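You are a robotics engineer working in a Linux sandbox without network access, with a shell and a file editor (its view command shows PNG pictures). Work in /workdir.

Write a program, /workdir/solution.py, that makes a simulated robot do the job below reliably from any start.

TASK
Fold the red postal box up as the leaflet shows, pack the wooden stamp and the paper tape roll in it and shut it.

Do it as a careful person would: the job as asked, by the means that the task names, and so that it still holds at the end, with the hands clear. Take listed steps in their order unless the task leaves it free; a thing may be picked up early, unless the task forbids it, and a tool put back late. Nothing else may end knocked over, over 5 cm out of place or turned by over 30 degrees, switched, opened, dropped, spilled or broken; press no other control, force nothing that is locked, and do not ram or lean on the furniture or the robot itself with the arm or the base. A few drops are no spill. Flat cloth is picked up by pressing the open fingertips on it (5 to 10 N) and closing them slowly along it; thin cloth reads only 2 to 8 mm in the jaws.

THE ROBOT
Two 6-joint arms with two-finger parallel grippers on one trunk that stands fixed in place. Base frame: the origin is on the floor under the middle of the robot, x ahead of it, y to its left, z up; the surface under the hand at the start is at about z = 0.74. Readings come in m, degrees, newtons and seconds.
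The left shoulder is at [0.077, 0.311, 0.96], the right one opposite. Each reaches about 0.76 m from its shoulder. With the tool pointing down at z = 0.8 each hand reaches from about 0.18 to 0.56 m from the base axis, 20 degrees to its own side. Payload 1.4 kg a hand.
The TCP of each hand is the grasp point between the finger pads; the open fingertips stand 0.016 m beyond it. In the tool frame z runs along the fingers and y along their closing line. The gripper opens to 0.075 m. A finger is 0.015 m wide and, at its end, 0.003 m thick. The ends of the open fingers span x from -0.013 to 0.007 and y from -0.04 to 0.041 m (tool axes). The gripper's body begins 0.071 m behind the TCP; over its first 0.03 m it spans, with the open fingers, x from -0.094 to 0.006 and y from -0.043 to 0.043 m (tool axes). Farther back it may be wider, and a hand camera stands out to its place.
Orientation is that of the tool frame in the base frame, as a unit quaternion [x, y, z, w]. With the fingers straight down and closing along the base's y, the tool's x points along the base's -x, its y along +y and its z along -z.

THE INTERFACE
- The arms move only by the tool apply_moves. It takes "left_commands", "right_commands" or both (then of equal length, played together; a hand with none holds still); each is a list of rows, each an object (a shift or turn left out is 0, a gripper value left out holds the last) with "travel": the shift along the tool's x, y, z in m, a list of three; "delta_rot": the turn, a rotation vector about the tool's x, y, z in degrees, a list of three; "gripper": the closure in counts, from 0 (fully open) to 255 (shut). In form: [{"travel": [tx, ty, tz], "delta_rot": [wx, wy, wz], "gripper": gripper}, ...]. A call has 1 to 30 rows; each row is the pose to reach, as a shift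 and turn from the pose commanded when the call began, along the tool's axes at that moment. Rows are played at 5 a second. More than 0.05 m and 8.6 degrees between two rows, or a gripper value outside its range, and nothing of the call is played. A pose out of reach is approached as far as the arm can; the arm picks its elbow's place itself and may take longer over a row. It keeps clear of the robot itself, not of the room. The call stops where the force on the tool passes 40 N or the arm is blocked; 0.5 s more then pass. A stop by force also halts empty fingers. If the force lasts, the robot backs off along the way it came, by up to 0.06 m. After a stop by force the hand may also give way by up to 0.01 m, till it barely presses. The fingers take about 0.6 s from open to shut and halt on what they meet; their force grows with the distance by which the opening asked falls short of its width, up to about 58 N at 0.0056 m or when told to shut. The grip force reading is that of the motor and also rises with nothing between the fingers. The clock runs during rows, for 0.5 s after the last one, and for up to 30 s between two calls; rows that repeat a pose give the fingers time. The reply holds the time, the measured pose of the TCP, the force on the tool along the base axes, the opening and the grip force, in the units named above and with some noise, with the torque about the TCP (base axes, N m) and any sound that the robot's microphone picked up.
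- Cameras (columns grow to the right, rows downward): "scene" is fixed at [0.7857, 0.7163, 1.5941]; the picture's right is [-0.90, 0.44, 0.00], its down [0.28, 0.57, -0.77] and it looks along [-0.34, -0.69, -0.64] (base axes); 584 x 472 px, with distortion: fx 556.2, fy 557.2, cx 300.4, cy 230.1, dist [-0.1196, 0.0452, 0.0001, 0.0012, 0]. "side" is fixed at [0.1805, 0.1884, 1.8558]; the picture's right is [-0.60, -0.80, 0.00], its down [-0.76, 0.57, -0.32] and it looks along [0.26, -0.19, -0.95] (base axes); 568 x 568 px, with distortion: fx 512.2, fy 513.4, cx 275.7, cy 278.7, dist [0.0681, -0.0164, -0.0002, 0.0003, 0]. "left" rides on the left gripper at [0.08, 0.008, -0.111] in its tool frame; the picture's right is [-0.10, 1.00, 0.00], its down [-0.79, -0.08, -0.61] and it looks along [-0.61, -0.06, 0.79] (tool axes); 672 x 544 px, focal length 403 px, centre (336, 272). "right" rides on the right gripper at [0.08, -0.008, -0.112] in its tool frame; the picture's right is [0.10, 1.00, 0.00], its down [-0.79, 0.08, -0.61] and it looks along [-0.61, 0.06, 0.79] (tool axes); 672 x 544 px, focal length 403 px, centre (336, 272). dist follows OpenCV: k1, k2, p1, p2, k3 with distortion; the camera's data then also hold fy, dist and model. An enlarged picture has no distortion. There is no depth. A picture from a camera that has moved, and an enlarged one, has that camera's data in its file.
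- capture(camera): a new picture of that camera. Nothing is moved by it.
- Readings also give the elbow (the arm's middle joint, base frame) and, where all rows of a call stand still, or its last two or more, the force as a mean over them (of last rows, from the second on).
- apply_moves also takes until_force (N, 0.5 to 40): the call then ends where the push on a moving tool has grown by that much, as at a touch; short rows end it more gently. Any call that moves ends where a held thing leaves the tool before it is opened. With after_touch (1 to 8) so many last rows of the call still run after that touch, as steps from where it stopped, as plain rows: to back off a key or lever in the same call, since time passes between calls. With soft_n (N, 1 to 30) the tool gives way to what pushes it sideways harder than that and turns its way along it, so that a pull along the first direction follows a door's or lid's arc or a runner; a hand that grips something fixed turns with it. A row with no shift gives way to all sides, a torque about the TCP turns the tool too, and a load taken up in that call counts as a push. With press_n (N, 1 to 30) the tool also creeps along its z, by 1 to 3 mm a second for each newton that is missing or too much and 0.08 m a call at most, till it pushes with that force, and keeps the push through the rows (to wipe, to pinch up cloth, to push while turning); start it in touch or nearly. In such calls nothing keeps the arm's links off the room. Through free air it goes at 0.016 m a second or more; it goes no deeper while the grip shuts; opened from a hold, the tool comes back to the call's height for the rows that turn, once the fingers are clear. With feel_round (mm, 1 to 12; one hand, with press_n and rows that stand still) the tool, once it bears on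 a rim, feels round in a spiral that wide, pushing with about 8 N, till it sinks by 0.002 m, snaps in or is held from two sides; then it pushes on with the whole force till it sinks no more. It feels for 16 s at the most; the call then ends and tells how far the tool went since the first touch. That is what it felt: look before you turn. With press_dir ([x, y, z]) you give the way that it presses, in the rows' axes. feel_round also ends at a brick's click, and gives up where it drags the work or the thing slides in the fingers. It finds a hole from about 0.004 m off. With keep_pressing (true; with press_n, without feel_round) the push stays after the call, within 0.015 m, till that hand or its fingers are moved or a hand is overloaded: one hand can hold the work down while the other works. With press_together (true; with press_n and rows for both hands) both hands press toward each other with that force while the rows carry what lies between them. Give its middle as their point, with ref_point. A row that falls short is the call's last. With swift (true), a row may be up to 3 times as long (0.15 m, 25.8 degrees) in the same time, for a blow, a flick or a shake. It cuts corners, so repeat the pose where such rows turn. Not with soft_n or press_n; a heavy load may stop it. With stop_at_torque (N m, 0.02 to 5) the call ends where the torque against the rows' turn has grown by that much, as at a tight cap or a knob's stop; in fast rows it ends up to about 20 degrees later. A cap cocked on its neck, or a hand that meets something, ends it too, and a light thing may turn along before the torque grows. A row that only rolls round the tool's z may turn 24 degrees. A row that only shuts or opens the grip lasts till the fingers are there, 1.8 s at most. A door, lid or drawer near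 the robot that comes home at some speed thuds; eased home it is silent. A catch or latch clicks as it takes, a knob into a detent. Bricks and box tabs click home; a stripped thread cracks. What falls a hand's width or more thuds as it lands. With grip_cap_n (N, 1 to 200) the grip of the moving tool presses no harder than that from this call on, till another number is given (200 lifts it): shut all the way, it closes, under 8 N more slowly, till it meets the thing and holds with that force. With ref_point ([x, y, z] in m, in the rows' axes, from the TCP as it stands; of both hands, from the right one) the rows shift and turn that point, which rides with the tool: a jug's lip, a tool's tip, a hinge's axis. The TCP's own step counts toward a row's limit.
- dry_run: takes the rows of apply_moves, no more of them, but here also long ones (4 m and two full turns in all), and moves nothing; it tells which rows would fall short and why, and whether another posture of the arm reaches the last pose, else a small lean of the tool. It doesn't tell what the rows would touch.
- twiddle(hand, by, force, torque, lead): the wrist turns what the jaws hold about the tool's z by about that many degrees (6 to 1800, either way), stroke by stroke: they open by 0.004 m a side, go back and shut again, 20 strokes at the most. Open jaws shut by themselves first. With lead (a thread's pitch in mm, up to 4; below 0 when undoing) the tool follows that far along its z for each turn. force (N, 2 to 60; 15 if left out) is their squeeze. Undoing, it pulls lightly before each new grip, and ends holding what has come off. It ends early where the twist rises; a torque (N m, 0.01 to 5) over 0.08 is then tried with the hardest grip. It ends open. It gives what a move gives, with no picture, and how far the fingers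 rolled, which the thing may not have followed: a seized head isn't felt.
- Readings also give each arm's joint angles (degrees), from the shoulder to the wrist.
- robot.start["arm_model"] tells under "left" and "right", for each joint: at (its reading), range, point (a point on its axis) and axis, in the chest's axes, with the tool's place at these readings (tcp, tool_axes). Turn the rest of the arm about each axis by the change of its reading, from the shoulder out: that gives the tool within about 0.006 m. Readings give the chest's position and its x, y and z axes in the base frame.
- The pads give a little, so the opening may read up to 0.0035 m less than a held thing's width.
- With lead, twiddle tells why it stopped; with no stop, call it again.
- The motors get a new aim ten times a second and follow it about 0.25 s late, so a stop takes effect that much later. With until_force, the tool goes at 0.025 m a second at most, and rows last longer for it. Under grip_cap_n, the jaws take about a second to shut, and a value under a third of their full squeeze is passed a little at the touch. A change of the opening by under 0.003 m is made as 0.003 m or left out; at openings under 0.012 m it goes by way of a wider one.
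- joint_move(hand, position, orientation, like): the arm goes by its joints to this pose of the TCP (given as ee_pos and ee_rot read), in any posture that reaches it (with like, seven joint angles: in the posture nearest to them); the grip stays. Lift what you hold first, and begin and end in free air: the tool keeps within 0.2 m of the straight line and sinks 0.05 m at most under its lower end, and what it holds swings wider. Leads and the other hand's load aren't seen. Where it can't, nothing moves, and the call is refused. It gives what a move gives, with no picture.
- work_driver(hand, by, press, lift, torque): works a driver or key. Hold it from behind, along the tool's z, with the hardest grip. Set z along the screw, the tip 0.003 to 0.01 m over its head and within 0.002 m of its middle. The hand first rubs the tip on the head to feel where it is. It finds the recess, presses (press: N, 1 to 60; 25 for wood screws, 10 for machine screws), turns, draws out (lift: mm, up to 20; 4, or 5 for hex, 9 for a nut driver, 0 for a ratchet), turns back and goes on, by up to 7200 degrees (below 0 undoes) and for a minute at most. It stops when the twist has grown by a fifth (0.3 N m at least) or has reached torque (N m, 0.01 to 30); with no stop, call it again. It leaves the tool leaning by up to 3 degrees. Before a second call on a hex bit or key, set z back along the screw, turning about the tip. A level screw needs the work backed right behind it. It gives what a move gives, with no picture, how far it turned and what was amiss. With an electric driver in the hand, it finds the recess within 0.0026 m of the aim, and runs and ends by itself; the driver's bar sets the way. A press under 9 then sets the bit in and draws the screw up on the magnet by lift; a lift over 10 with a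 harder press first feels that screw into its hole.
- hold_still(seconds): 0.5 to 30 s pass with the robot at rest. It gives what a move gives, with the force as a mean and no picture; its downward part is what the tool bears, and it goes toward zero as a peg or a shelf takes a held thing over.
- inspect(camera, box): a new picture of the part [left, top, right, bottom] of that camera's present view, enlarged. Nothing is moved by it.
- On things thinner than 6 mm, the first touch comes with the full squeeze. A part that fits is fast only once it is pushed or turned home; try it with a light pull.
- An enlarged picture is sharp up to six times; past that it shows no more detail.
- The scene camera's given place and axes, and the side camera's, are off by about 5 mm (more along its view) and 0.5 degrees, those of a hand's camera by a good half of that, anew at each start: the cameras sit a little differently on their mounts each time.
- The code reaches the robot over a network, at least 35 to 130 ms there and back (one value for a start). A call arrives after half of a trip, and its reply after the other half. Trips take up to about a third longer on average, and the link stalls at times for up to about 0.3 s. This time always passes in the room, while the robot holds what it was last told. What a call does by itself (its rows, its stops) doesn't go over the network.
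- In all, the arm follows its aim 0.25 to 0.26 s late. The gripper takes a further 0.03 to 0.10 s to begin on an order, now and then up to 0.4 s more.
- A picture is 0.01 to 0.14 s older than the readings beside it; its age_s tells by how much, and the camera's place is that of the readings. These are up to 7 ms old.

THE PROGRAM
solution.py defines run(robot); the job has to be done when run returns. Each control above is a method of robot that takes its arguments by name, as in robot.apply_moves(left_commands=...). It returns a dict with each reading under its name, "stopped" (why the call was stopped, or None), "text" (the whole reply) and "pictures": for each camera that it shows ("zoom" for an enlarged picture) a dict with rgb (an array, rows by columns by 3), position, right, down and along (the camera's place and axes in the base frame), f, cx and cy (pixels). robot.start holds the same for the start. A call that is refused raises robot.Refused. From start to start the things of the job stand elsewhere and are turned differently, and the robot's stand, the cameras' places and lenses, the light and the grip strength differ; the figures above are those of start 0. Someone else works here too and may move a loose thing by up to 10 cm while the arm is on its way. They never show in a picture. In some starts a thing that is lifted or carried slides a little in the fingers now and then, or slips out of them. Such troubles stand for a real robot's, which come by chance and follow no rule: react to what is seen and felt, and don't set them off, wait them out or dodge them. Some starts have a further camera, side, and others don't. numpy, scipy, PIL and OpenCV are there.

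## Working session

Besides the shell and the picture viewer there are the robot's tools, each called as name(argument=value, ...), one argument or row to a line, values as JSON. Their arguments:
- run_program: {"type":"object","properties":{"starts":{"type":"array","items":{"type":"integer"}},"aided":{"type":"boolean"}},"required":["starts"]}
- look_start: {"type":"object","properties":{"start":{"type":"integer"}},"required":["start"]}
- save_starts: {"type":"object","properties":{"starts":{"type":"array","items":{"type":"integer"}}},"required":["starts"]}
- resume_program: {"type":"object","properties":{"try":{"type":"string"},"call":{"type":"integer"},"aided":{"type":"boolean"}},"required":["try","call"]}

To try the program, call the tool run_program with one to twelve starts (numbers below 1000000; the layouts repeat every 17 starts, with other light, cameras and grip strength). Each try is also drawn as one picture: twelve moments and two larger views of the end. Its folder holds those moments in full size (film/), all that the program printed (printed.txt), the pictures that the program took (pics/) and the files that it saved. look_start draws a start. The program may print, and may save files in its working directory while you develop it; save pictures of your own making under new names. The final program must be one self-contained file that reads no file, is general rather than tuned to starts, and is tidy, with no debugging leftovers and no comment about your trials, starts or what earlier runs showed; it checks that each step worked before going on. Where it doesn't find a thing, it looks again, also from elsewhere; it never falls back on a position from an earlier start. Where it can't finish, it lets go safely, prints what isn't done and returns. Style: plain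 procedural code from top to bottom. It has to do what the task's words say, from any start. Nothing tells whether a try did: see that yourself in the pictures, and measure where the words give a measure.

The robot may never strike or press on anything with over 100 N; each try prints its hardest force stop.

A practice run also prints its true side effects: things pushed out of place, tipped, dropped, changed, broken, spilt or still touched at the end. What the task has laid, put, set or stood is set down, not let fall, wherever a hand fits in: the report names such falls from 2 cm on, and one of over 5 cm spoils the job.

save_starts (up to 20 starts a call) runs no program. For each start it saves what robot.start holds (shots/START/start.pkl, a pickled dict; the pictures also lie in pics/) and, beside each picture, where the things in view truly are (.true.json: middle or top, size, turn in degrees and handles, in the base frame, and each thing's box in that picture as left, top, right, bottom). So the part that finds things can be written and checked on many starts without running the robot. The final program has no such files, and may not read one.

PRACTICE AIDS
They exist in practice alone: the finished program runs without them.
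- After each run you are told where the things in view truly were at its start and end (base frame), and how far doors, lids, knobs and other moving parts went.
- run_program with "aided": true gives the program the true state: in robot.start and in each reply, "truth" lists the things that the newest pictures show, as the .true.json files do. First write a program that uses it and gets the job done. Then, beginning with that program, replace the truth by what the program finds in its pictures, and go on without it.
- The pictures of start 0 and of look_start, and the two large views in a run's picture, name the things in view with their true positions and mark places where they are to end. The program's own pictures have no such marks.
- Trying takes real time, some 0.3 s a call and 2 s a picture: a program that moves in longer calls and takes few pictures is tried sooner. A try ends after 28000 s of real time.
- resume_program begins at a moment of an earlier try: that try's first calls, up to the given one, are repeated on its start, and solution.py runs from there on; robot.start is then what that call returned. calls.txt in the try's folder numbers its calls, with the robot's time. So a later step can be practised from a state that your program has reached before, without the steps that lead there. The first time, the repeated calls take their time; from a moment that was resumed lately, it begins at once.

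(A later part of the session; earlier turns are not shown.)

```bash
cd /workdir && cp solution.py sol_v1_final.py && cat src/d.py && cat src/dbg.py && cat build.py
```

```text
# ---------------------------------------------------------------- Doing a step and checking it

FRONT_X, LID_X = 0.384, 0.333  # where the box stands while its front and its lid are folded
PACKED_AT = {"stamp": (0.005, 0.032, 0.003), "tape": (0.005, -0.034, 0.003)}


def look(hoped={}):
    """See from both hands where the box stands and how its creases are folded; if that is unclear, look from elsewhere."""
    for poses in (look_poses(), look_poses(0.355, 1.01), look_poses(0.305, 1.01)):
        stand_off(poses)
        views = [make_view(picture(h), camera(h) @ STATE["trim"][h]) for h in HANDS]
        box, angles, fit = track(views, STATE["box"], STATE["angles"], hoped)
        if fit < 0.62:
            log("low fit", fit)  #D
            box, angles, fit = track(views, search_widely(views, STATE["box"], angles), STATE["angles"], hoped)
        if fit < 0.62:
            box, angles, fit = track(views, box, angles, {name: a for name, a in angles.items() if LOCKED.get(name) != a})
        log_look(views, box, angles, fit, hoped)  #D
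        if fit > 0.55:
            STATE.update(box=box, angles=angles)
            return
    raise Failed("the box cannot be made out")


def attempt(step, *args):
    """Do a step, and get clear if it goes wrong."""
    STATE["heard"] = ""
    log("DO", step.__name__, *[a for a in args if isinstance(a, str)])  #D
    try:
        step(*args)
    except Failed as why:
        print(f"{step.__name__}: {why}"[:120])
        log("FAILED", why)  #D
        let_go()


def off_by(x):
    """How far the box is from standing straight ahead at this distance; 1 is near enough for any step."""
    D = inv(place(x, 0)) @ STATE["box"]
    return max(np.abs(D[:2, 3]).max() / 0.007, abs(yaw_of(D)) / 2.5)


def bring_to(x):
    for within in (1, 2.5, 2.5):
        if off_by(x) > within:
            attempt(carry, place(x, 0))
            look()
    need(off_by(x) < 4, "the box could not be moved to its place")


def fold(name, least, x, step, *args, hoped):
    """Repeat a step, with the box at this distance, till the named crease stays folded far enough."""
    for _ in range(3):
        if STATE["angles"][name] < least:
            if x:
                bring_to(x)
            attempt(step, *args)
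            look(hoped)
    need(STATE["angles"][name] >= least - 5, f"the {name} panel is not folded")


def find_blank(count):
    """Find the flat blank, first with the fixed cameras, else with the hands' too, and calibrate both arms on it."""
    for poses in (None, look_poses(), look_poses(0.355, 1.01)):
        stand_off(poses or park_poses())
        shots = [(pic, camera_pose(pic)) for pic in map(picture, STATE["fixed"])]
        STATE["box"], score = blank_in(shots + [(picture(h), camera(h)) for h in poses or ()])
        log("blank", score, STATE["box"][:2, 3], yaw_of(STATE["box"]))  #D
        if poses:
            stand_off(park_poses())
        if score > 0.4 and survey(count):
            regauge()  #D
            return
    raise Failed("the flat box was not found")


def seek(name):
    """Where the stamp or the tape lies; looked for from one place after another, unless it is known."""
    for x, y in ((0.32, 0.24), (0.42, 0.3), (0.25, 0.4), (0.34, 0.13), (0.38, 0.45), (0.45, 0.15)):
        if name not in STATE["things"]:
            stand_off({h: tool([x, s * y, 0.97], lean(max(0, x - 0.34) * 150, [1, 0]), BACK) for h, s in SIGN.items()})
            for h in HANDS:
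                note_things(h, 0.6)
    need(name in STATE["things"], f"the {name} was not found")
    return STATE["things"][name][0]


def clear_way(to):
    """Put the stamp and the tape aside if the blank, or a hand, would meet them on the way to this place."""
    def room(p):
        pts = np.array([apply(inv(blend(STATE["box"], to, t)), p)[:2] for t in np.linspace(0, 1, 6)])
        return 0 if on_blank(pts).any() else cKDTree(RIM[:, 1:3]).query(pts)[0].min()

    for name, wanted in (("stamp", 0.064), ("tape", 0.052)):
        for _ in range(3):
            at = seek(name)
            if room(at) < wanted:
                s = 1 if at[1] > STATE["box"][1, 3] else -1
                spots = [np.array([x, s * y, TABLE]) for x in (0.33, 0.37, 0.41) for y in np.arange(0.22, 0.47, 0.02)]
                attempt(shift_thing, name, min(spots, key=lambda p: np.linalg.norm(p - at) + (room(p) < wanted + 0.015)), 14)
        need(room(seek(name)) >= wanted, f"the {name} lies in the way")


def is_packed(name):
    return np.all(np.abs(apply(inv(STATE["box"]), seek(name))[:2]) < [0.04, 0.055])


# ---------------------------------------------------------------- The job

def lay_out():
    """Bring the flat blank to where both hands work best, and calibrate there."""
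    find_blank(4)
    nearest = apply(STATE["box"], np.insert(RIM[:, 1:3], 2, 0, 1))[:, 0].min()
    STATE["shut_x"] = np.clip(nearest + 0.078, 0.335, 0.352)  # the table reaches at least as near as the blank lay
    for down in (2, 3, 4):
        clear_way(place(FRONT_X, 0))
        if off_by(FRONT_X) > 1.5:
            attempt(drag, place(FRONT_X, 0), down)
        find_blank(8)
        if off_by(FRONT_X) < 2:
            break
    need(off_by(FRONT_X) < 4, "the flat box could not be brought in front")
    stand_off(look_poses())
    for h in HANDS:
        pic, expected = picture(h), inv(camera(h)) @ STATE["box"]
        seen, misfit = fit_flat(pic, expected, (10, 6, 4, 4), (0.002, 0.006))
        if misfit < 0.6:
            STATE["trim"][h] = expected @ inv(seen)
        log("trim", misfit, STATE["trim"][h][:3, 3] * 1000, np.degrees(rotvec(STATE["trim"][h][:3, :3])))  #D


def make_sides():
    for h in ("right", "left"):
        fold(h + " side", 81, None, fold_side, h, hoped={h + " side": 86, h + " front ear": -15, h + " back ear": -15})


def make_front():
    for h in ("right", "left"):
        fold(h + " front ear", 75, FRONT_X, fold_ear, h, "front", hoped={h + " front ear": 86})
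    fold("front", 22, FRONT_X, tip_front, hoped=dict(front=30))
    fold("front", 85, FRONT_X, roll_over, "right", hoped=dict(front=89, top=90, inner=90))


def make_back():
    for h in ("right", "left"):
        fold(h + " back ear", 75, LID_X, fold_ear, h, "back", hoped={h + " back ear": 85})
    fold("back", 20, LID_X, tip_back, hoped=dict(back=28))


def make_lid():
    fold("flap", 56, LID_X, fold_lid_panel, "right", "flap", hoped=dict(flap=63, back=27))
    for h in ("right", "left"):
        fold(h + " wing", 83, LID_X, fold_lid_panel, h, h + " wing", hoped={h + " wing": 88, "back": 25})


def pack():
    bring_to(STATE["shut_x"])
    for _ in range(4):
        for name, p in PACKED_AT.items():
            if not is_packed(name):
                attempt(shift_thing, name, apply(STATE["box"], p), 56)
    for name in PACKED_AT:
        need(is_packed(name), f"the {name} is not in the box")
        log("packed", name, apply(inv(STATE["box"]), seek(name)), STATE["things"][name][1])  #D
    look()


def lid_angle():
    return STATE["angles"]["back"] + STATE["angles"]["lid"]


def close_lid():
    for _ in range(3):
        if lid_angle() < 160:
            need(STATE["angles"]["flap"] > 50 and off_by(STATE["shut_x"]) < 5, "the flap could not be tucked in")
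            attempt(shut, "left")
            look(dict(back=88, lid=94, flap=85))
        elif lid_angle() < 175:
            attempt(press_lid, "left")
            look(dict(back=88, lid=94))
    need(lid_angle() >= 175, "the lid is not shut")


def begin(robot):
    load_arms(robot.start)
    pictures = robot.start["pictures"]
    STATE.update(robot=robot, readings=robot.start, heard="", holding=False, adrift=False, sights=[], places=[], things={},
                 box=place(0, 0), angles={name: 0.0 for name in NAMES[1:]}, fixed=[name for name in pictures if name not in HANDS])
    STATE.update(command={h: read_pose(h) for h in HANDS}, aim={h: joints(h) for h in HANDS}, way={h: np.zeros(6) for h in HANDS},
                 cal={h: np.zeros(len(CAL_SIGMA)) for h in HANDS}, trim={h: np.eye(4) for h in HANDS},
                 mount={h: inv(read_pose(h)) @ camera_pose(pictures[h]) for h in HANDS})


def run(robot):
    todo = [(lay_out, "laying out the flat box"),
            (make_sides, "folding up the sides"),
            (make_front, "folding and locking the front wall"),
            (make_back, "folding the back ears and wall"),
            (make_lid, "folding the flap and the wings"),
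            (pack, "packing the stamp and the tape"),
            (close_lid, "shutting the lid")]
    todo = resumed(robot, todo) or begin(robot) or todo  #D
    begin(robot)  #F
    try:
        while todo:
            log("STEP", todo[0][0].__name__)  #D
            todo[0][0]()
            todo.pop(0)
        print("The box is folded, packed and shut.")
    except (Failed, robot.Refused) as why:
        print(f"Stopped: {why}. Not done:", "; ".join(what for _, what in todo))
        log("GAVE UP", why)  #D
    try:
        if todo:
            let_go()
        stand_off(park_poses())
    except (Failed, robot.Refused) as why:
        print(f"The hands could not be parked: {why}")
    snap()  #D


# ---- development only
import pickle, os, glob
np.set_printoptions(suppress=True)
S = STATE
_f = []
RESUME = None

def log(*a):
    if S.get("offline"): return
    if not _f: _f.append(open('log.txt', 'a'))
    s = ' '.join(np.array2string(x, precision=4, suppress_small=True, max_line_width=200) if isinstance(x, np.ndarray) else (f'{x:.4g}' if isinstance(x, float) else str(x)) for x in a)
    _f[0].write(f"[{S.get('n',0)}] " + s + '\n'); _f[0].flush()

def truth():
    return {t['name'].replace('red postal box ', ''): t for t in S.get('truth', [])}

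def tline():
    out = []
    for n, t in truth().items():
        if 'now' in t:
            if abs(t['now'] - S.setdefault('told', {}).get(n, 0)) > 1.5:
                S['told'][n] = t['now']; out.append(f"{n.replace('left ','L').replace('right ','R').replace(' ','')}={t['now']:.0f}")
        elif n == 'red postal box':
            b = f"box={t['centre'][0]:.3f},{t['centre'][1]:.3f},{t['yaw']+90:.0f},t{t['tilt']}"
            if S.get('toldbox') != b: out.insert(0, b)
            S['toldbox'] = b
    return ' '.join(out)

def snap():
    if S.get("offline"): return
    os.makedirs('st', exist_ok=True)
    d = {k: v for k, v in S.items() if k != 'robot'}
    d['readings'] = {k: v for k, v in S['readings'].items() if k != 'pictures'}
    pickle.dump(dict(S=d, ARM=ARM), open(f"st/{S.get('n', 0)}.pkl", 'wb'))

_call = call
def call(name, **kw):
    snap()
    S['n'] = S.get('n', 0) + 1
    r = _call(name, **kw)
    S['truth'] = r.get('truth', [])
    for t in S['truth']:
        if 'now' in t: S.setdefault('now', {})[t['name'].replace('red postal box ', '')] = t['now']
    if r.get('stopped'): log('STOPPED', r['stopped'][:110])
    for k in r:
        if not (k.startswith(('left_', 'right_', 'chest')) or 'joints allow' in k or 'times;' in k or k.startswith(('stops so far', 'stopped')) or k in ('text', 'clock', 'truth', 'pictures', 'taken')): log('KEY', k[:40], str(r[k])[:110])
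    return r

def resumed(robot, todo):
    if not RESUME: return None
    run_no, first = RESUME
    k = re.search(r'start(\d+)', os.getcwd()).group(1)
    for d in sorted(glob.glob(f'/workdir/runs/*_start{k}'))[::-1]:
        if int(d.split('/')[-1][:3]) not in run_no or os.path.samefile(d, '.'): continue
        ns = [l.split()[0] for l in open(d + '/calls.txt') if abs(float(l.split()[1]) - robot.start['clock']) < 0.06 and os.path.exists(f'{d}/st/{l.split()[0]}.pkl')]
        if ns: break
    st = pickle.load(open(f'{d}/st/{ns[-1]}.pkl', 'rb'))
    S.update(st['S'], robot=robot); ARM.update(st['ARM'])
    if 'left_ee_pos' in robot.start: S['readings'] = robot.start
    if first not in [f.__name__ for f, _ in todo]: return [(globals()[first], first)]
    return todo[[f.__name__ for f, _ in todo].index(first):]

def true_box():
    t = truth()["red postal box"]
    return S.get("gauge", np.eye(4)) @ pose([*t["centre"][:2], TABLE], turn([0, 0, 1], t["yaw"] + 90))

TRUE_NAME = {n: {"front": "front wall", "top": "wall top", "inner": "inner wall", "back": "back wall", "flap": "lid flap"}.get(n, n.replace("wing", "lid wing")) for n in NAMES[1:]}

def true_angles():
    th = S.get("now", {})
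    return {n: th[t] for n, t in TRUE_NAME.items() if t in th}

def where(h):
    if S.get("offline"): return ""
    T = inv(S["box"]) @ hand(h)
    return f"{h[0]} tip {(tip_of(T) * 1000).round(1)} lag {-lag(h).round(1)} F {(np.array(S['readings'][h + '_contact_force']) @ S['box'][:3, :3]).round(1)} op {opening(h):.1f}"

def on_card(h):
    if S.get("offline") or "red postal box" not in truth(): return ""
    pts = apply(inv(true_box() @ panel_poses(true_angles())["inner"]) @ hand(h), [[0, k * opening(h) / 2000, 0.016] for k in (1, -1)])
    p = pts[np.argmin(np.abs(pts[:, 2]))] * 1000
    return f"r={-p[0] - 123.8:.0f} n={p[2]:.1f}"

def regauge():
    if "red postal box" in truth():
        S["gauge"] = np.eye(4); S["gauge"] = S["box"] @ inv(true_box())

def log_look(views, box, angles, fit, hoped):
    t = f"LOOK fit {fit:.2f} box {box[0, 3]:.3f},{box[1, 3]:.3f},{yaw_of(box):.1f} " + " ".join(f"{n}={angles[n]:.0f}" for n in hoped) + f" t={S['readings']['clock']:.0f}"
    d = dict(est=(box, angles), prior=(S["box"], S["angles"]), hoped=hoped, pics={h: v["pic"] for h, v in zip(HANDS, views)}, cams={h: inv(v["to_cam"]) for h, v in zip(HANDS, views)})
    if "red postal box" in truth():
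        D = inv(true_box()) @ box; A = true_angles()
        t += f" ERR {D[0, 3] * 1000:.1f},{D[1, 3] * 1000:.1f},{yaw_of(D):.1f} " + " ".join(f"{n}:{A[n]:.0f}({angles[n] - A[n]:+.0f})" for n in A if abs(angles[n] - A[n]) > 3.5)
        d.update(box=true_box(), angles=A)
    log(t)
    pickle.dump(d, open(f"see_{S['n']:03d}.pkl", "wb"))
# build.py [dev [extra python]]  -> solution.py ; always writes src/sol_dev.py and src/sol_final.py too
import sys,re
src=''.join(open(f'/workdir/src/{n}.py').read() for n in 'abcd').splitlines(True)
final=''.join(re.sub(r'\s+#F$','',l.rstrip('\n'))+'\n' for l in src if not l.rstrip().endswith('#D'))
dev=''.join(l for l in src if not l.rstrip().endswith('#F'))+open('/workdir/src/dbg.py').read()
open('/workdir/src/sol_final.py','w').write(final); open('/workdir/src/sol_dev.py','w').write(dev)
if len(sys.argv)>1 and sys.argv[1]=='none': sys.exit()
open('/workdir/solution.py','w').write(dev+'\n'+'\n'.join(sys.argv[2:])+'\n' if len(sys.argv)>1 else final)
```

```bash
cd /workdir && cat src/a.py
```

```text
"""Fold the red postal box, pack the stamp and the tape in it, and shut it.

The flat blank is found by its colour and serves as the target on which both arms are calibrated. Each crease is then
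folded past its angle, as card springs back, and after each fold the hands' cameras measure the box against a model of it.

Poses are 4 x 4 matrices. The box's frame has its origin under the middle of the box's floor, x toward the lid, y to the
left and z up. Places given in that frame for the fingers are in mm, forces in N, crease angles in degrees from flat.
In the folds, h is the working hand, o the other one, and s is 1 on the left and -1 on the right.
"""
import itertools
import re

import cv2
import numpy as np
from scipy.optimize import least_squares
from scipy.spatial import cKDTree
from scipy.spatial.transform import Rotation

HANDS = ("left", "right")
OTHER = {"left": "right", "right": "left"}
SIGN = {"left": 1, "right": -1}
TABLE = 0.74
BACK = [-1, 0, 0]

STATE = {}  # what is known of the robot, the box and the things
ARM = {}  # the geometry of each arm


class Failed(Exception):
    """A step did not go as it should."""


def need(condition, otherwise):
    if not condition:
        raise Failed(otherwise)


# ---------------------------------------------------------------- Geometry

def unit(v):
    v = np.asarray(v, float)
    return v / np.linalg.norm(v)


def rot(vec):
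    x, y, z = vec
    a = (x * x + y * y + z * z) ** 0.5
    if a < 1e-12:
        return np.eye(3)
    k = np.array([[0, -z, y], [z, 0, -x], [-y, x, 0]]) / a
    return np.eye(3) + np.sin(a) * k + (1 - np.cos(a)) * (k @ k)


def rotvec(R):
    w = np.array([R[2, 1] - R[1, 2], R[0, 2] - R[2, 0], R[1, 0] - R[0, 1]]) / 2
    s, c = np.linalg.norm(w), (np.trace(R) - 1) / 2
    if s < 1e-4:
        return w if c > 0 else Rotation.from_matrix(R).as_rotvec()
    return w * np.arctan2(s, c) / s


def turn(axis, degrees):
    return rot(unit(axis) * np.radians(degrees))


def pose(p=(0, 0, 0), R=None):
    T = np.eye(4)
    T[:3, 3] = p
    if R is not None:
        T[:3, :3] = R
    return T


def inv(T):
    return pose(-T[:3, :3].T @ T[:3, 3], T[:3, :3].T)


def apply(T, pts):
    return np.asarray(pts, float) @ T[:3, :3].T + T[:3, 3]


def twist(x, about=(0, 0, 0)):
    """A shift by x[:3] and a turn by x[3:] about a point."""
    R = rot(x[3:6])
    return pose(about - R @ about + x[:3], R)


def blend(A, B, t):
    return pose(A[:3, 3] + t * (B[:3, 3] - A[:3, 3]), rot(t * rotvec(B[:3, :3] @ A[:3, :3].T)) @ A[:3, :3])


def steps_between(A, B, step, degrees):
    far = np.linalg.norm(B[:3, 3] - A[:3, 3]) / step
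    round_ = np.degrees(np.linalg.norm(rotvec(B[:3, :3] @ A[:3, :3].T))) / degrees
    return int(max(1, np.ceil(max(far, round_) - 1e-6)))


def frame(z, x):
    """Orientation with its z along z and its x as near to x as it can be."""
    z = unit(z)
    x = unit(np.asarray(x, float) - z * np.dot(x, z))
    return np.column_stack([x, np.cross(z, x), z])


def heading(degrees):
    return np.array([np.cos(np.radians(degrees)), np.sin(np.radians(degrees)), 0])


def lean(degrees, toward):
    """Tool direction: down, with the fingertips leading toward this level direction."""
    a = np.radians(degrees)
    return np.r_[np.sin(a) * unit(toward[:2]), -np.cos(a)]


def place(x, y, yaw=0):
    return pose([x, y, TABLE], turn([0, 0, 1], yaw))


def yaw_of(T):
    return np.degrees(np.arctan2(T[1, 0], T[0, 0]))


def inside(polygon, pts):
    a, b = polygon, np.roll(polygon, -1, 0)
    x, y = pts[:, :1], pts[:, 1:2]
    dy = np.where(b[:, 1] == a[:, 1], 1e-12, b[:, 1] - a[:, 1])
    crossed = ((a[:, 1] > y) != (b[:, 1] > y)) & (x < a[:, 0] + (y - a[:, 1]) * (b[:, 0] - a[:, 0]) / dy)
    return crossed.sum(1) % 2 == 1


# ---------------------------------------------------------------- The box

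HALF = 0.0014  # half the card's thickness


def blank():
    """The panels as they lie flat: name -> parent, point on the crease, axis of the crease, outline."""
    def both(half):
        return half + [(x, -y) for x, y in half[::-1]]

    panels = {
        "base": (None, (0, 0), (0, 1), both([(-68.6, 81.6), (69.6, 81.6)])),
        "front": ("base", (-68.6, 0), (0, 1), both([(-116, 82.4), (-75, 82.4), (-68.6, 81.2)])),
        "top": ("front", (-116, 0), (0, 1), both([(-124, 78.1), (-116, 78.3)])),
        "inner": ("top", (-124, 0), (0, 1),
                  both([(-168.4, 26.5), (-171.2, 29), (-171.2, 60), (-168.4, 62.5), (-168.4, 75.3), (-124, 78.1)])),
        "back": ("base", (69.6, 0), (0, -1), both([(69.6, 81), (116.8, 81)])),
        "lid": ("back", (116.8, 0), (0, -1), both([(116.8, 77.2), (244.5, 77.2)])),
        "flap": ("lid", (244.5, 0), (0, -1), both([(244.5, 71.6), (283.2, 60)])),
    }
    side = [(-66, 128.4), (66, 128.4), (66, 81.6), (-66, 81.6)]
    front_ear = [(-124.5, 116.4), (-105, 126.6), (-66, 126.6), (-66, 84), (-124.5, 84)]
    back_ear = [(66, 126.6), (101, 126.6), (120.5, 116.4), (120.5, 84), (66, 84)]
    wing = [(122.8, 76.5), (124.4, 84), (129.5, 92), (138, 100), (150, 107.7), (166, 116), (222, 116), (236.8, 76.5)]
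    for h, s in SIGN.items():
        for name, parent, origin, axis, outline in (("side", "base", (0, s * 81.6), (s, 0), side),
                                                    ("front ear", h + " side", (-65.7, 0), (0, 1), front_ear),
                                                    ("back ear", h + " side", (65.7, 0), (0, -1), back_ear),
                                                    ("wing", "lid", (0, s * 76.5), (s, 0), wing)):
            panels[f"{h} {name}"] = parent, origin, axis, [(x, s * y) for x, y in outline[::s]]
    return {name: (parent, np.array([*origin, 1000 * HALF]) / 1000, np.array([*axis, 0.0]), np.array(outline) / 1000)
            for name, (parent, origin, axis, outline) in panels.items()}


PANELS = blank()
NAMES = list(PANELS)
SLOTS = [np.array([(-64.5, a), (-59.8, a), (-59.8, b), (-64.5, b)]) / 1000 for a, b in ((26.6, 63), (-63, -26.6))]
LOCKED = {"front": 89, "top": 90, "inner": 90, "left side": 89, "right side": 89,
          "left front ear": 90, "right front ear": 90}


def panel_poses(angles):
    """Where each panel's flat place has gone, in the box's frame, with the creases at these angles."""
    poses = {}
    for name, (parent, origin, axis, _) in PANELS.items():
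        R = turn(axis, angles.get(name, 0.0))
        poses[name] = poses[parent] @ pose(origin - R @ origin, R) if parent else np.eye(4)
    return poses


def on_blank(pts):
    return np.any([inside(PANELS[name][3], pts) for name in NAMES], 0)


def rim_samples():
    """Points round each panel (panel number, flat place, outward normal), and which of them lie on a crease."""
    rows = []
    for i, name in enumerate(NAMES):
        for polygon in [PANELS[name][3]] + (SLOTS if name == "base" else []):
            for a, b in zip(polygon, np.roll(polygon, -1, 0)):
                n, d = max(1, int(np.linalg.norm(b - a) / 0.003)), unit(b - a)
                rows += [(i, *(a + (b - a) * (j + 0.5) / n), -d[1], d[0]) for j in range(n)]
    rows = np.array(rows)
    beyond = rows[:, 1:3] + 0.0007 * rows[:, 3:5]
    return rows, on_blank(beyond) & ~np.any([inside(slot, beyond) for slot in SLOTS], 0)


RIM, JOINED = rim_samples()
EDGE, EDGE_CUT = RIM[::2], ~JOINED[::2]
EDGE_PANEL = EDGE[:, 0].astype(int)


def flat_probes():
    """Points near the flat blank's outline, and their signs: 1 on the card, -1 beside it."""
    pts = np.mgrid[-0.2:0.32:0.011, -0.16:0.161:0.01].reshape(2, -1).T
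    pts = pts[cKDTree(RIM[~JOINED, 1:3]).query(pts)[0] < 0.03]
    return np.c_[pts, np.full(len(pts), 2 * HALF)], np.where(on_blank(pts), 1.0, -1.0)


def owner_map():
    """Which panel each half millimetre of the flat blank belongs to."""
    img = np.full((1000, 600), -1, np.int16)
    for i, name in enumerate(NAMES):
        corners = np.round((PANELS[name][3][:, ::-1] * 2000 + [300, 400]) * 8)
        cv2.fillPoly(img, [corners.astype(np.int32)], i, cv2.LINE_8, 3)
    return img


def rides_on(panel, crease):
    return panel is not None and (panel == crease or rides_on(PANELS[panel][0], crease))


PROBES, PROBE_SIGN = flat_probes()
OWNER = owner_map()
RIDES = np.array([[rides_on(panel, crease) for crease in NAMES] for panel in NAMES])


def spot(name, angles, flat):
    """Place in the box's frame of a panel's point, given as it lay in the flat blank."""
    return apply(panel_poses(angles)[name], np.array([*flat, 1.4][:3]) / 1000) * 1000


# ---------------------------------------------------------------- The arms

JOINTS = [0, 1, 3, 4, 5, 6]  # the readings of the joints that move
TIP = np.array([0.0, 0.0, 0.016])
SEED = np.radians([20, 40, 90, 30, 90, 0])
STIFFNESS = np.array([80.0, 80.0, 80.0, 10.0, 11.0, 10.0])
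FRICTION = np.radians([0.2, 0.85, 0.5, 0.5, 0.6, 0.5])
LINK_MASSES = (1.5, 1.0, 0.45, 0.4, 0.6)
HULL = np.array([(x, y * s, z) for s in (-1, 1) for x, y, z in (
    (0, 42, 16), (6, 64, -53), (-94, 64, -53), (-94, 43, -86), (108, 20, -104), (108, 20, -135), (-44, 29, -166))]) / 1000

# An arm's calibration holds its joints' offsets, the shift and turn of its base, its joints' sag under load and the
# turn of its camera. These are their likely sizes.
CAL_SIGMA = np.r_[[0.04] * 6, [0.004] * 3, [0.012] * 3, 0, 0.002, 0.004, 0.012, 0.012, 0, [0.005] * 3]


def load_arms(start):
    chest = np.round(start["chest position"], 3)
    for h in HANDS:
        model = start["arm_model"][h]
        axes = Rotation.from_matrix(np.array(model["tool_axes"]).T).as_matrix()
        ARM[h] = dict(at=np.radians(model["at"])[JOINTS], range=np.radians(model["range"])[JOINTS],
                      point=np.array(model["point"])[JOINTS] + chest,
                      axis=np.array([unit(model["axis"][j]) for j in JOINTS]),
                      tool=pose(np.array(model["tcp"]) + chest, axes))


def forward(h, q):
    """Tool pose, joint points and joint axes at joint angles q."""
    arm = ARM[h]
    R, p = np.eye(3), np.zeros(3)
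    points, axes = np.empty((6, 3)), np.empty((6, 3))
    for j in range(6):
        points[j], axes[j] = R @ arm["point"][j] + p, R @ arm["axis"][j]
        R = R @ rot(arm["axis"][j] * (q[j] - arm["at"][j]))
        p = points[j] - R @ arm["point"][j]
    return pose(p, R) @ arm["tool"], points, axes


def inverse(h, T, q, steps, shift=0):
    """Joint angles for tool pose T, found from q, and by how much (m) they miss it."""
    lo, hi = ARM[h]["range"].T + shift
    lo[2] = max(lo[2], 0.2)
    weight = np.array([1, 1, 1, 0.2, 0.2, 0.2])
    for _ in range(steps):
        F, points, axes = forward(h, q)
        error = np.r_[T[:3, 3] - F[:3, 3], rotvec(T[:3, :3] @ F[:3, :3].T)] * weight
        if np.linalg.norm(error) < 1e-5:
            break
        J = np.vstack([np.cross(axes, F[:3, 3] - points).T, axes.T]) * weight[:, None]
        dq = np.linalg.solve(J.T @ J + 1e-5 * np.eye(6), J.T @ error)
        q = np.clip(q + dq * min(1, 0.5 / (np.abs(dq).max() + 1e-9)), lo, hi)
    return q, np.linalg.norm(error)


def gravity(h, q):
    """The joints' torques under the arm's own weight."""
    F, p, axes = forward(h, q)
    centres = [(p[1] + p[2]) / 2, (p[2] + p[3]) / 2, p[4], p[5], p[5] + 0.05 * F[:3, 2]]
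    torque = np.zeros(6)
    for n, (mass, centre) in enumerate(zip(LINK_MASSES, centres), 2):
        d = centre - p[:n]
        torque[:n] += 9.81 * mass * (d[:, 0] * axes[:n, 1] - d[:, 1] * axes[:n, 0])
    return torque


def push_torque(h, q, force):
    """The joints' torques when the fingertips push with this force (box frame)."""
    F, points, axes = forward(h, q)
    return np.cross(axes, apply(F, TIP) - points) @ (STATE["box"][:3, :3] @ force)


def true_pose(h, q, cal, torque):
    """Where the tool truly is at these joint readings and torques."""
    return twist(cal[6:12], ARM[h]["point"][0]) @ forward(h, q + cal[:6] + cal[12:18] * torque)[0]


def solve(h, T, q=SEED):
    """Joint readings at which the tool truly has pose T, and the miss."""
    cal = STATE["cal"][h]
    nominal = inv(twist(cal[6:12], ARM[h]["point"][0])) @ T
    for _ in range(2):
        shift = cal[:6] + cal[12:18] * gravity(h, q)
        q, miss = inverse(h, nominal, q + shift, 40, shift)
        q = q - shift
    return q, miss


def reaches(h, T, margin=4, elbow=0.3):
    """Whether the arm can take this pose well within its joints' ranges."""
    q, miss = solve(h, T)
    lo, hi = ARM[h]["range"].T
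    return miss < 1e-4 and np.minimum(q - lo, hi - q).min() > np.radians(margin) and q[2] > elbow


def clears_bench(h, T):
    """Whether the hand keeps off the robot's own bench."""
    pts = apply(forward(h, solve(h, T)[0])[0], HULL)
    return np.maximum(pts[:, 0] - 0.16, pts[:, 2] - 0.85).min() > 0.03


def read_pose(h):
    readings = STATE["readings"]
    return pose(readings[h + "_ee_pos"], Rotation.from_quat(readings[h + "_ee_rot"]).as_matrix())


def joints(h):
    return inverse(h, read_pose(h), np.radians(STATE["readings"][h + "_joint angles"])[JOINTS], 3)[0]


def opening(h):
    return 1000 * STATE["readings"][h + "_opening"]


def hand(h, push=(0, 0, 0)):
    """Where the tool truly is, while it pushes with this force."""
    q = joints(h)
    return true_pose(h, q, STATE["cal"][h], gravity(h, q) + push_torque(h, q, push))


def goal(h):
    """The true pose at which the tool was last aimed."""
    q = STATE["aim"][h]
    return true_pose(h, q, STATE["cal"][h], gravity(h, q))


def tip_of(T):
    return apply(T, TIP)


def lag(h, push=(0, 0, 0)):
    """How far the fingertips are short of their aim (mm, box frame)."""
    return (tip_of(goal(h)) - tip_of(hand(h, push))) @ STATE["box"][:3, :3] * 1000


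def mount(h, cal):
    return twist(np.r_[0, 0, 0, cal[18:21]], TIP) @ STATE["mount"][h]


def camera(h):
    return hand(h) @ mount(h, STATE["cal"][h])


def outward(h, p):
    return unit((p - ARM[h]["point"][0]) * [1, 1, 0])


# ---------------------------------------------------------------- Poses of the hands

def tool(tip, z, x):
    R = frame(z, x)
    return pose(np.asarray(tip, float) - R @ TIP, R)


def at_box(tip, z, x):
    """Tool pose with the fingertips at this place of the box's frame."""
    return STATE["box"] @ tool(np.array(tip, float) / 1000, z, x)


def pad_at(p, z, x, facing, gap):
    """Tool pose that puts the end of the pad which faces this way at p, with the jaws gap mm apart."""
    T = at_box(p, z, x)
    T[:3, 3] += np.sign(T[:3, 1] @ STATE["box"][:3, :3] @ facing) * gap / 2000 * T[:3, 1]
    return T


def raised(T, mm):
    return pose([0, 0, mm / 1000]) @ T


def backed(T, mm):
    return T @ pose([0, 0, -mm / 1000])


def shifted(T, mm):
    """T, shifted along the box's axes."""
    return pose(STATE["box"][:3, :3] @ np.array(mm) / 1000) @ T


def park_poses():
    return {h: tool([0.27, s * 0.40, 0.93], [0, 0, -1], BACK) for h, s in SIGN.items()}


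def look_poses(x=0.335, z=0.985):
    return {h: tool([x, s * 0.19, z], lean(24, [12, -s * 21]), [-0.1, s, 0]) for h, s in SIGN.items()}


def finger_skin():
    """Points on one finger (tool frame), its pad in the plane y = 0."""
    pts = []
    for d in np.arange(0, 70, 1.5):
        far, thick = np.interp(d, [0, 26, 44, 69], [-6, -30, -46, -94]), np.interp(d, [0, 26, 44, 69], [2.2, 6.5, 15, 27])
        pts += [(x, y, 16 - d) for x in np.linspace(far, 6.5, 8 + int(d / 3)) for y in (0, thick)]
    return np.array(pts) / 1000


SKIN = finger_skin()


def skin(T, gap=0):
    """Points on both fingers of a tool at T (m, box frame)."""
    finger = SKIN + [0, gap / 2000, 0]
    return apply(inv(STATE["box"]) @ T, np.vstack([finger, finger * [1, -1, 1]]))


def touching(name, angles, T):
    """T, shifted along a panel's normal till the shut fingers just touch its outer face."""
    P = panel_poses(angles)[name]
    pts = apply(inv(P), skin(T))
    return shifted(T, -1000 * P[:3, 2] * pts[inside(PANELS[name][3], pts[:, :2]), 2].max())


def bent_to(name, T):
    """The angle to which shut fingers at T, on its outer face, have folded a panel whose parent lies flat."""
    _, origin, axis, outline = PANELS[name]
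    pts, out = skin(T) - origin, np.cross([0, 0, 1], axis)
    r = np.hypot(pts @ out, pts[:, 2])
    flat = origin + np.outer(r, out) + np.outer(pts @ axis, axis)
    on = inside(outline, flat[:, :2]) & (r > 0.006)
    return np.degrees(np.arctan2(pts[on, 2], pts[on] @ out) + HALF / r[on]).max() if on.any() else 0.0


# ---------------------------------------------------------------- Moving

def call(name, **args):
    reply = getattr(STATE["robot"], name)(**args)
    if "left_ee_pos" in reply:
        STATE["readings"] = reply
    return reply


def picture(name):
    return call("capture", camera=name)["pictures"][name]


def counts(gap):
    """The gripper's value for jaws so many mm apart."""
    return int(round(255 * (1 - gap / 75)))


def command_row(h, T, closure):
    D = inv(STATE["command"][h]) @ T
    row = dict(travel=D[:3, 3].tolist(), delta_rot=np.degrees(rotvec(D[:3, :3])).tolist())
    return dict(row, gripper=closure[h]) if h in closure else row


def play(paths, grips, **options):
    """Command the hands through poses and closures (hand -> list, all of one length), in as many calls as it takes."""
    todo = [({**STATE["command"], **{h: path[i] for h, path in paths.items()}}, {h: int(g[i]) for h, g in grips.items()})
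            for i in range(max(map(len, paths.values())))]
    movers, hitches = list(paths), 0
    while todo:
        rows, last = [], STATE["command"]
        for poses, closure in todo:
            n = max(steps_between(last[h], poses[h], 0.048, 8.4) for h in HANDS)
            rows += [({h: blend(last[h], poses[h], (j + 1) / n) for h in HANDS}, closure) for j in range(n)]
            last = poses
        commands = {h + "_commands": [command_row(h, poses[h], closure) for poses, closure in rows[:30]] for h in movers}
        reply = call("apply_moves", **commands, **options)
        stopped, short = reply["stopped"], " ".join(str(v) for k, v in reply.items() if "out of reach" in k)
        row = re.search(r"row (\d+)", stopped or short)
        done = int(row.group(1)) if row else len(rows[:30])
        STATE["command"] = {h: read_pose(h) for h in HANDS} if stopped else dict(rows[done - 1][0])
        STATE["heard"] += str(reply.get("heard", ""))
        todo = rows[done:]
        if stopped or short:
            STATE["adrift"] = True
            hitches += 1
        if stopped:
            harmless = "left the tool" in stopped or ("force" in stopped and hitches < 2)
            need(harmless and not STATE["holding"], stopped)
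            movers, todo = HANDS, rows[done - 1:]
        shortfall = max(map(float, re.findall(r"short by ([\d.]+) m", short)), default=0)
        need(hitches < 5 and shortfall <= 0.008, "a hand fell short of its aim")


def drive(paths, grips={}, push={}, lead=1, **options):
    """Play joint paths. Each joint is led by its friction, and by as much as makes the fingertips push with a force."""
    def filled(items):
        return list(items) + [items[-1]] * (max(map(len, paths.values())) - len(items))

    poses = {}
    for h, path in paths.items():
        last, way = STATE["aim"][h] if h in push else joints(h), STATE["way"][h]
        lo, hi = ARM[h]["range"].T
        poses[h] = []
        for q, force in zip(filled(path), filled(np.atleast_2d(push.get(h, [0, 0, 0])))):
            moved = np.abs(q - last) > 0.0012
            way, last = np.where(moved, np.sign(q - last), way), np.where(moved, q, last)
            led = q + lead * way * FRICTION + push_torque(h, q, force) / STIFFNESS
            poses[h].append(forward(h, np.clip(led, lo + 0.01, hi - 0.01))[0])
        STATE["way"][h], STATE["aim"][h] = way, path[-1]
    play(poses, {h: filled(np.atleast_1d(g)) for h, g in grips.items()}, **options)


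def move(targets, step=0.02, degrees=6, hold=0, **options):
    """Go in straight lines through true poses (hand -> a pose or a list of them), and stay for so many rows."""
    targets = {h: T if isinstance(T, list) else [T] for h, T in targets.items()}
    last = {h: goal(h) for h in targets}
    paths = {h: [STATE["aim"][h]] for h in targets}
    for k in range(max(map(len, targets.values()), default=0)):
        ahead = {h: poses[min(k, len(poses) - 1)] for h, poses in targets.items()}
        n = max(steps_between(last[h], ahead[h], step, degrees) for h in targets)
        for h, i in itertools.product(targets, range(n)):
            q, miss = solve(h, blend(last[h], ahead[h], (i + 1) / n), paths[h][-1])
            need(miss < 0.006, "a pose is out of reach")
            paths[h].append(q)
        last = ahead
    if targets:
        drive({h: path[1:] + [path[-1]] * hold for h, path in paths.items()}, **options)


def swing(targets, hold=0, **options):
    """Go to true poses by turning each joint evenly."""
    ends, n = {}, 1
    for h, T in targets.items():
        a, (b, miss) = STATE["aim"][h], solve(h, T)
        need(miss < 0.006, "a pose is out of reach")
        n = max(n, steps_between(forward(h, a)[0], forward(h, b)[0], 0.035, 7), int(np.abs(b - a).max() / 0.12) + 1)
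        ends[h] = a, b
    drive({h: list(np.linspace(a, b, n + 1)[1:]) + [b] * hold for h, (a, b) in ends.items()}, **options)


def aloof(h, T):
    """A pose above and outside T, from which the hand can swing freely."""
    for nearer in (0, 0.015, 0.03, 0.05):
        A = pose([-nearer, SIGN[h] * 0.05, np.clip(0.9 - tip_of(T)[2], 0, 0.05)]) @ T
        q, miss = solve(h, A)
        if q[2] > 0.45 and miss < 1e-4:
            break
    return A


def reach_in(targets, gaps):
    """Come to poses over the work from outside, with the jaws so many mm apart."""
    swing({h: aloof(h, T) for h, T in targets.items()}, grips={h: counts(gap) for h, gap in gaps.items()})
    move(targets, step=0.035)


def stand_off(targets):
    """Leave the work and go to these poses with open hands. After a stop, the arms are told their poses outright."""
    move({h: aloof(h, goal(h)) for h in targets if abs(goal(h)[1, 3]) < 0.17 or goal(h)[2, 3] < 0.87}, step=0.035)
    swing(targets, grips={h: 0 for h in targets}, hold=2)
    if STATE["adrift"]:
        for h, T in STATE["command"].items():
            call("joint_move", hand=h, position=T[:3, 3].tolist(), orientation=Rotation.from_matrix(T[:3, :3]).as_quat().tolist(),
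                 like=np.insert(np.degrees(STATE["aim"][h]), 2, 0).tolist())
        STATE["adrift"] = False


def grip(h, gap, cap):
    play({h: [STATE["command"][h]]}, {h: [counts(gap)]}, grip_cap_n=cap)
    call("hold_still", seconds=0.8)


def let_go():
    """Open the hands a little and draw them back the way their fingers point."""
    STATE.update(holding=False, aim={h: joints(h) for h in HANDS})
    grips = {h: counts(min(75, opening(h) + 14) if opening(h) > 1.2 else 0) for h in HANDS}
    drive({h: [STATE["aim"][h]] * 4 for h in HANDS}, grips, lead=0, grip_cap_n=200)
    move({h: [backed(goal(h), 30), raised(backed(goal(h), 60), 40)] for h in HANDS if tip_of(goal(h))[2] < TABLE + 0.15})


def ramp(force, start=(0, 0, 0), n=4, wait=0):
    """Forces for a path's rows: so many of the first one, then growing to the last."""
    return [np.array(start, float)] * wait + list(np.linspace(start, force, n + 1)[1:])


def pin(o, T, force):
    """Press the box down with this hand, and note where its fingertips stand."""
    move({o: T}, step=0.003, hold=5, push={o: ramp(force, wait=3)})
    STATE["pinned"] = tip_of(hand(o))


def crept(o):
    """How far the box has crept since this hand pinned it."""
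    return pose((tip_of(hand(o)) - STATE["pinned"]) * [1, 1, 0])


def unpin(o, back=70):
    T = goal(o)
    move({o: T}, hold=1, push={o: [0, 0, 0]})
    move({o: [raised(T, 10), backed(raised(T, 10), back)]})
```

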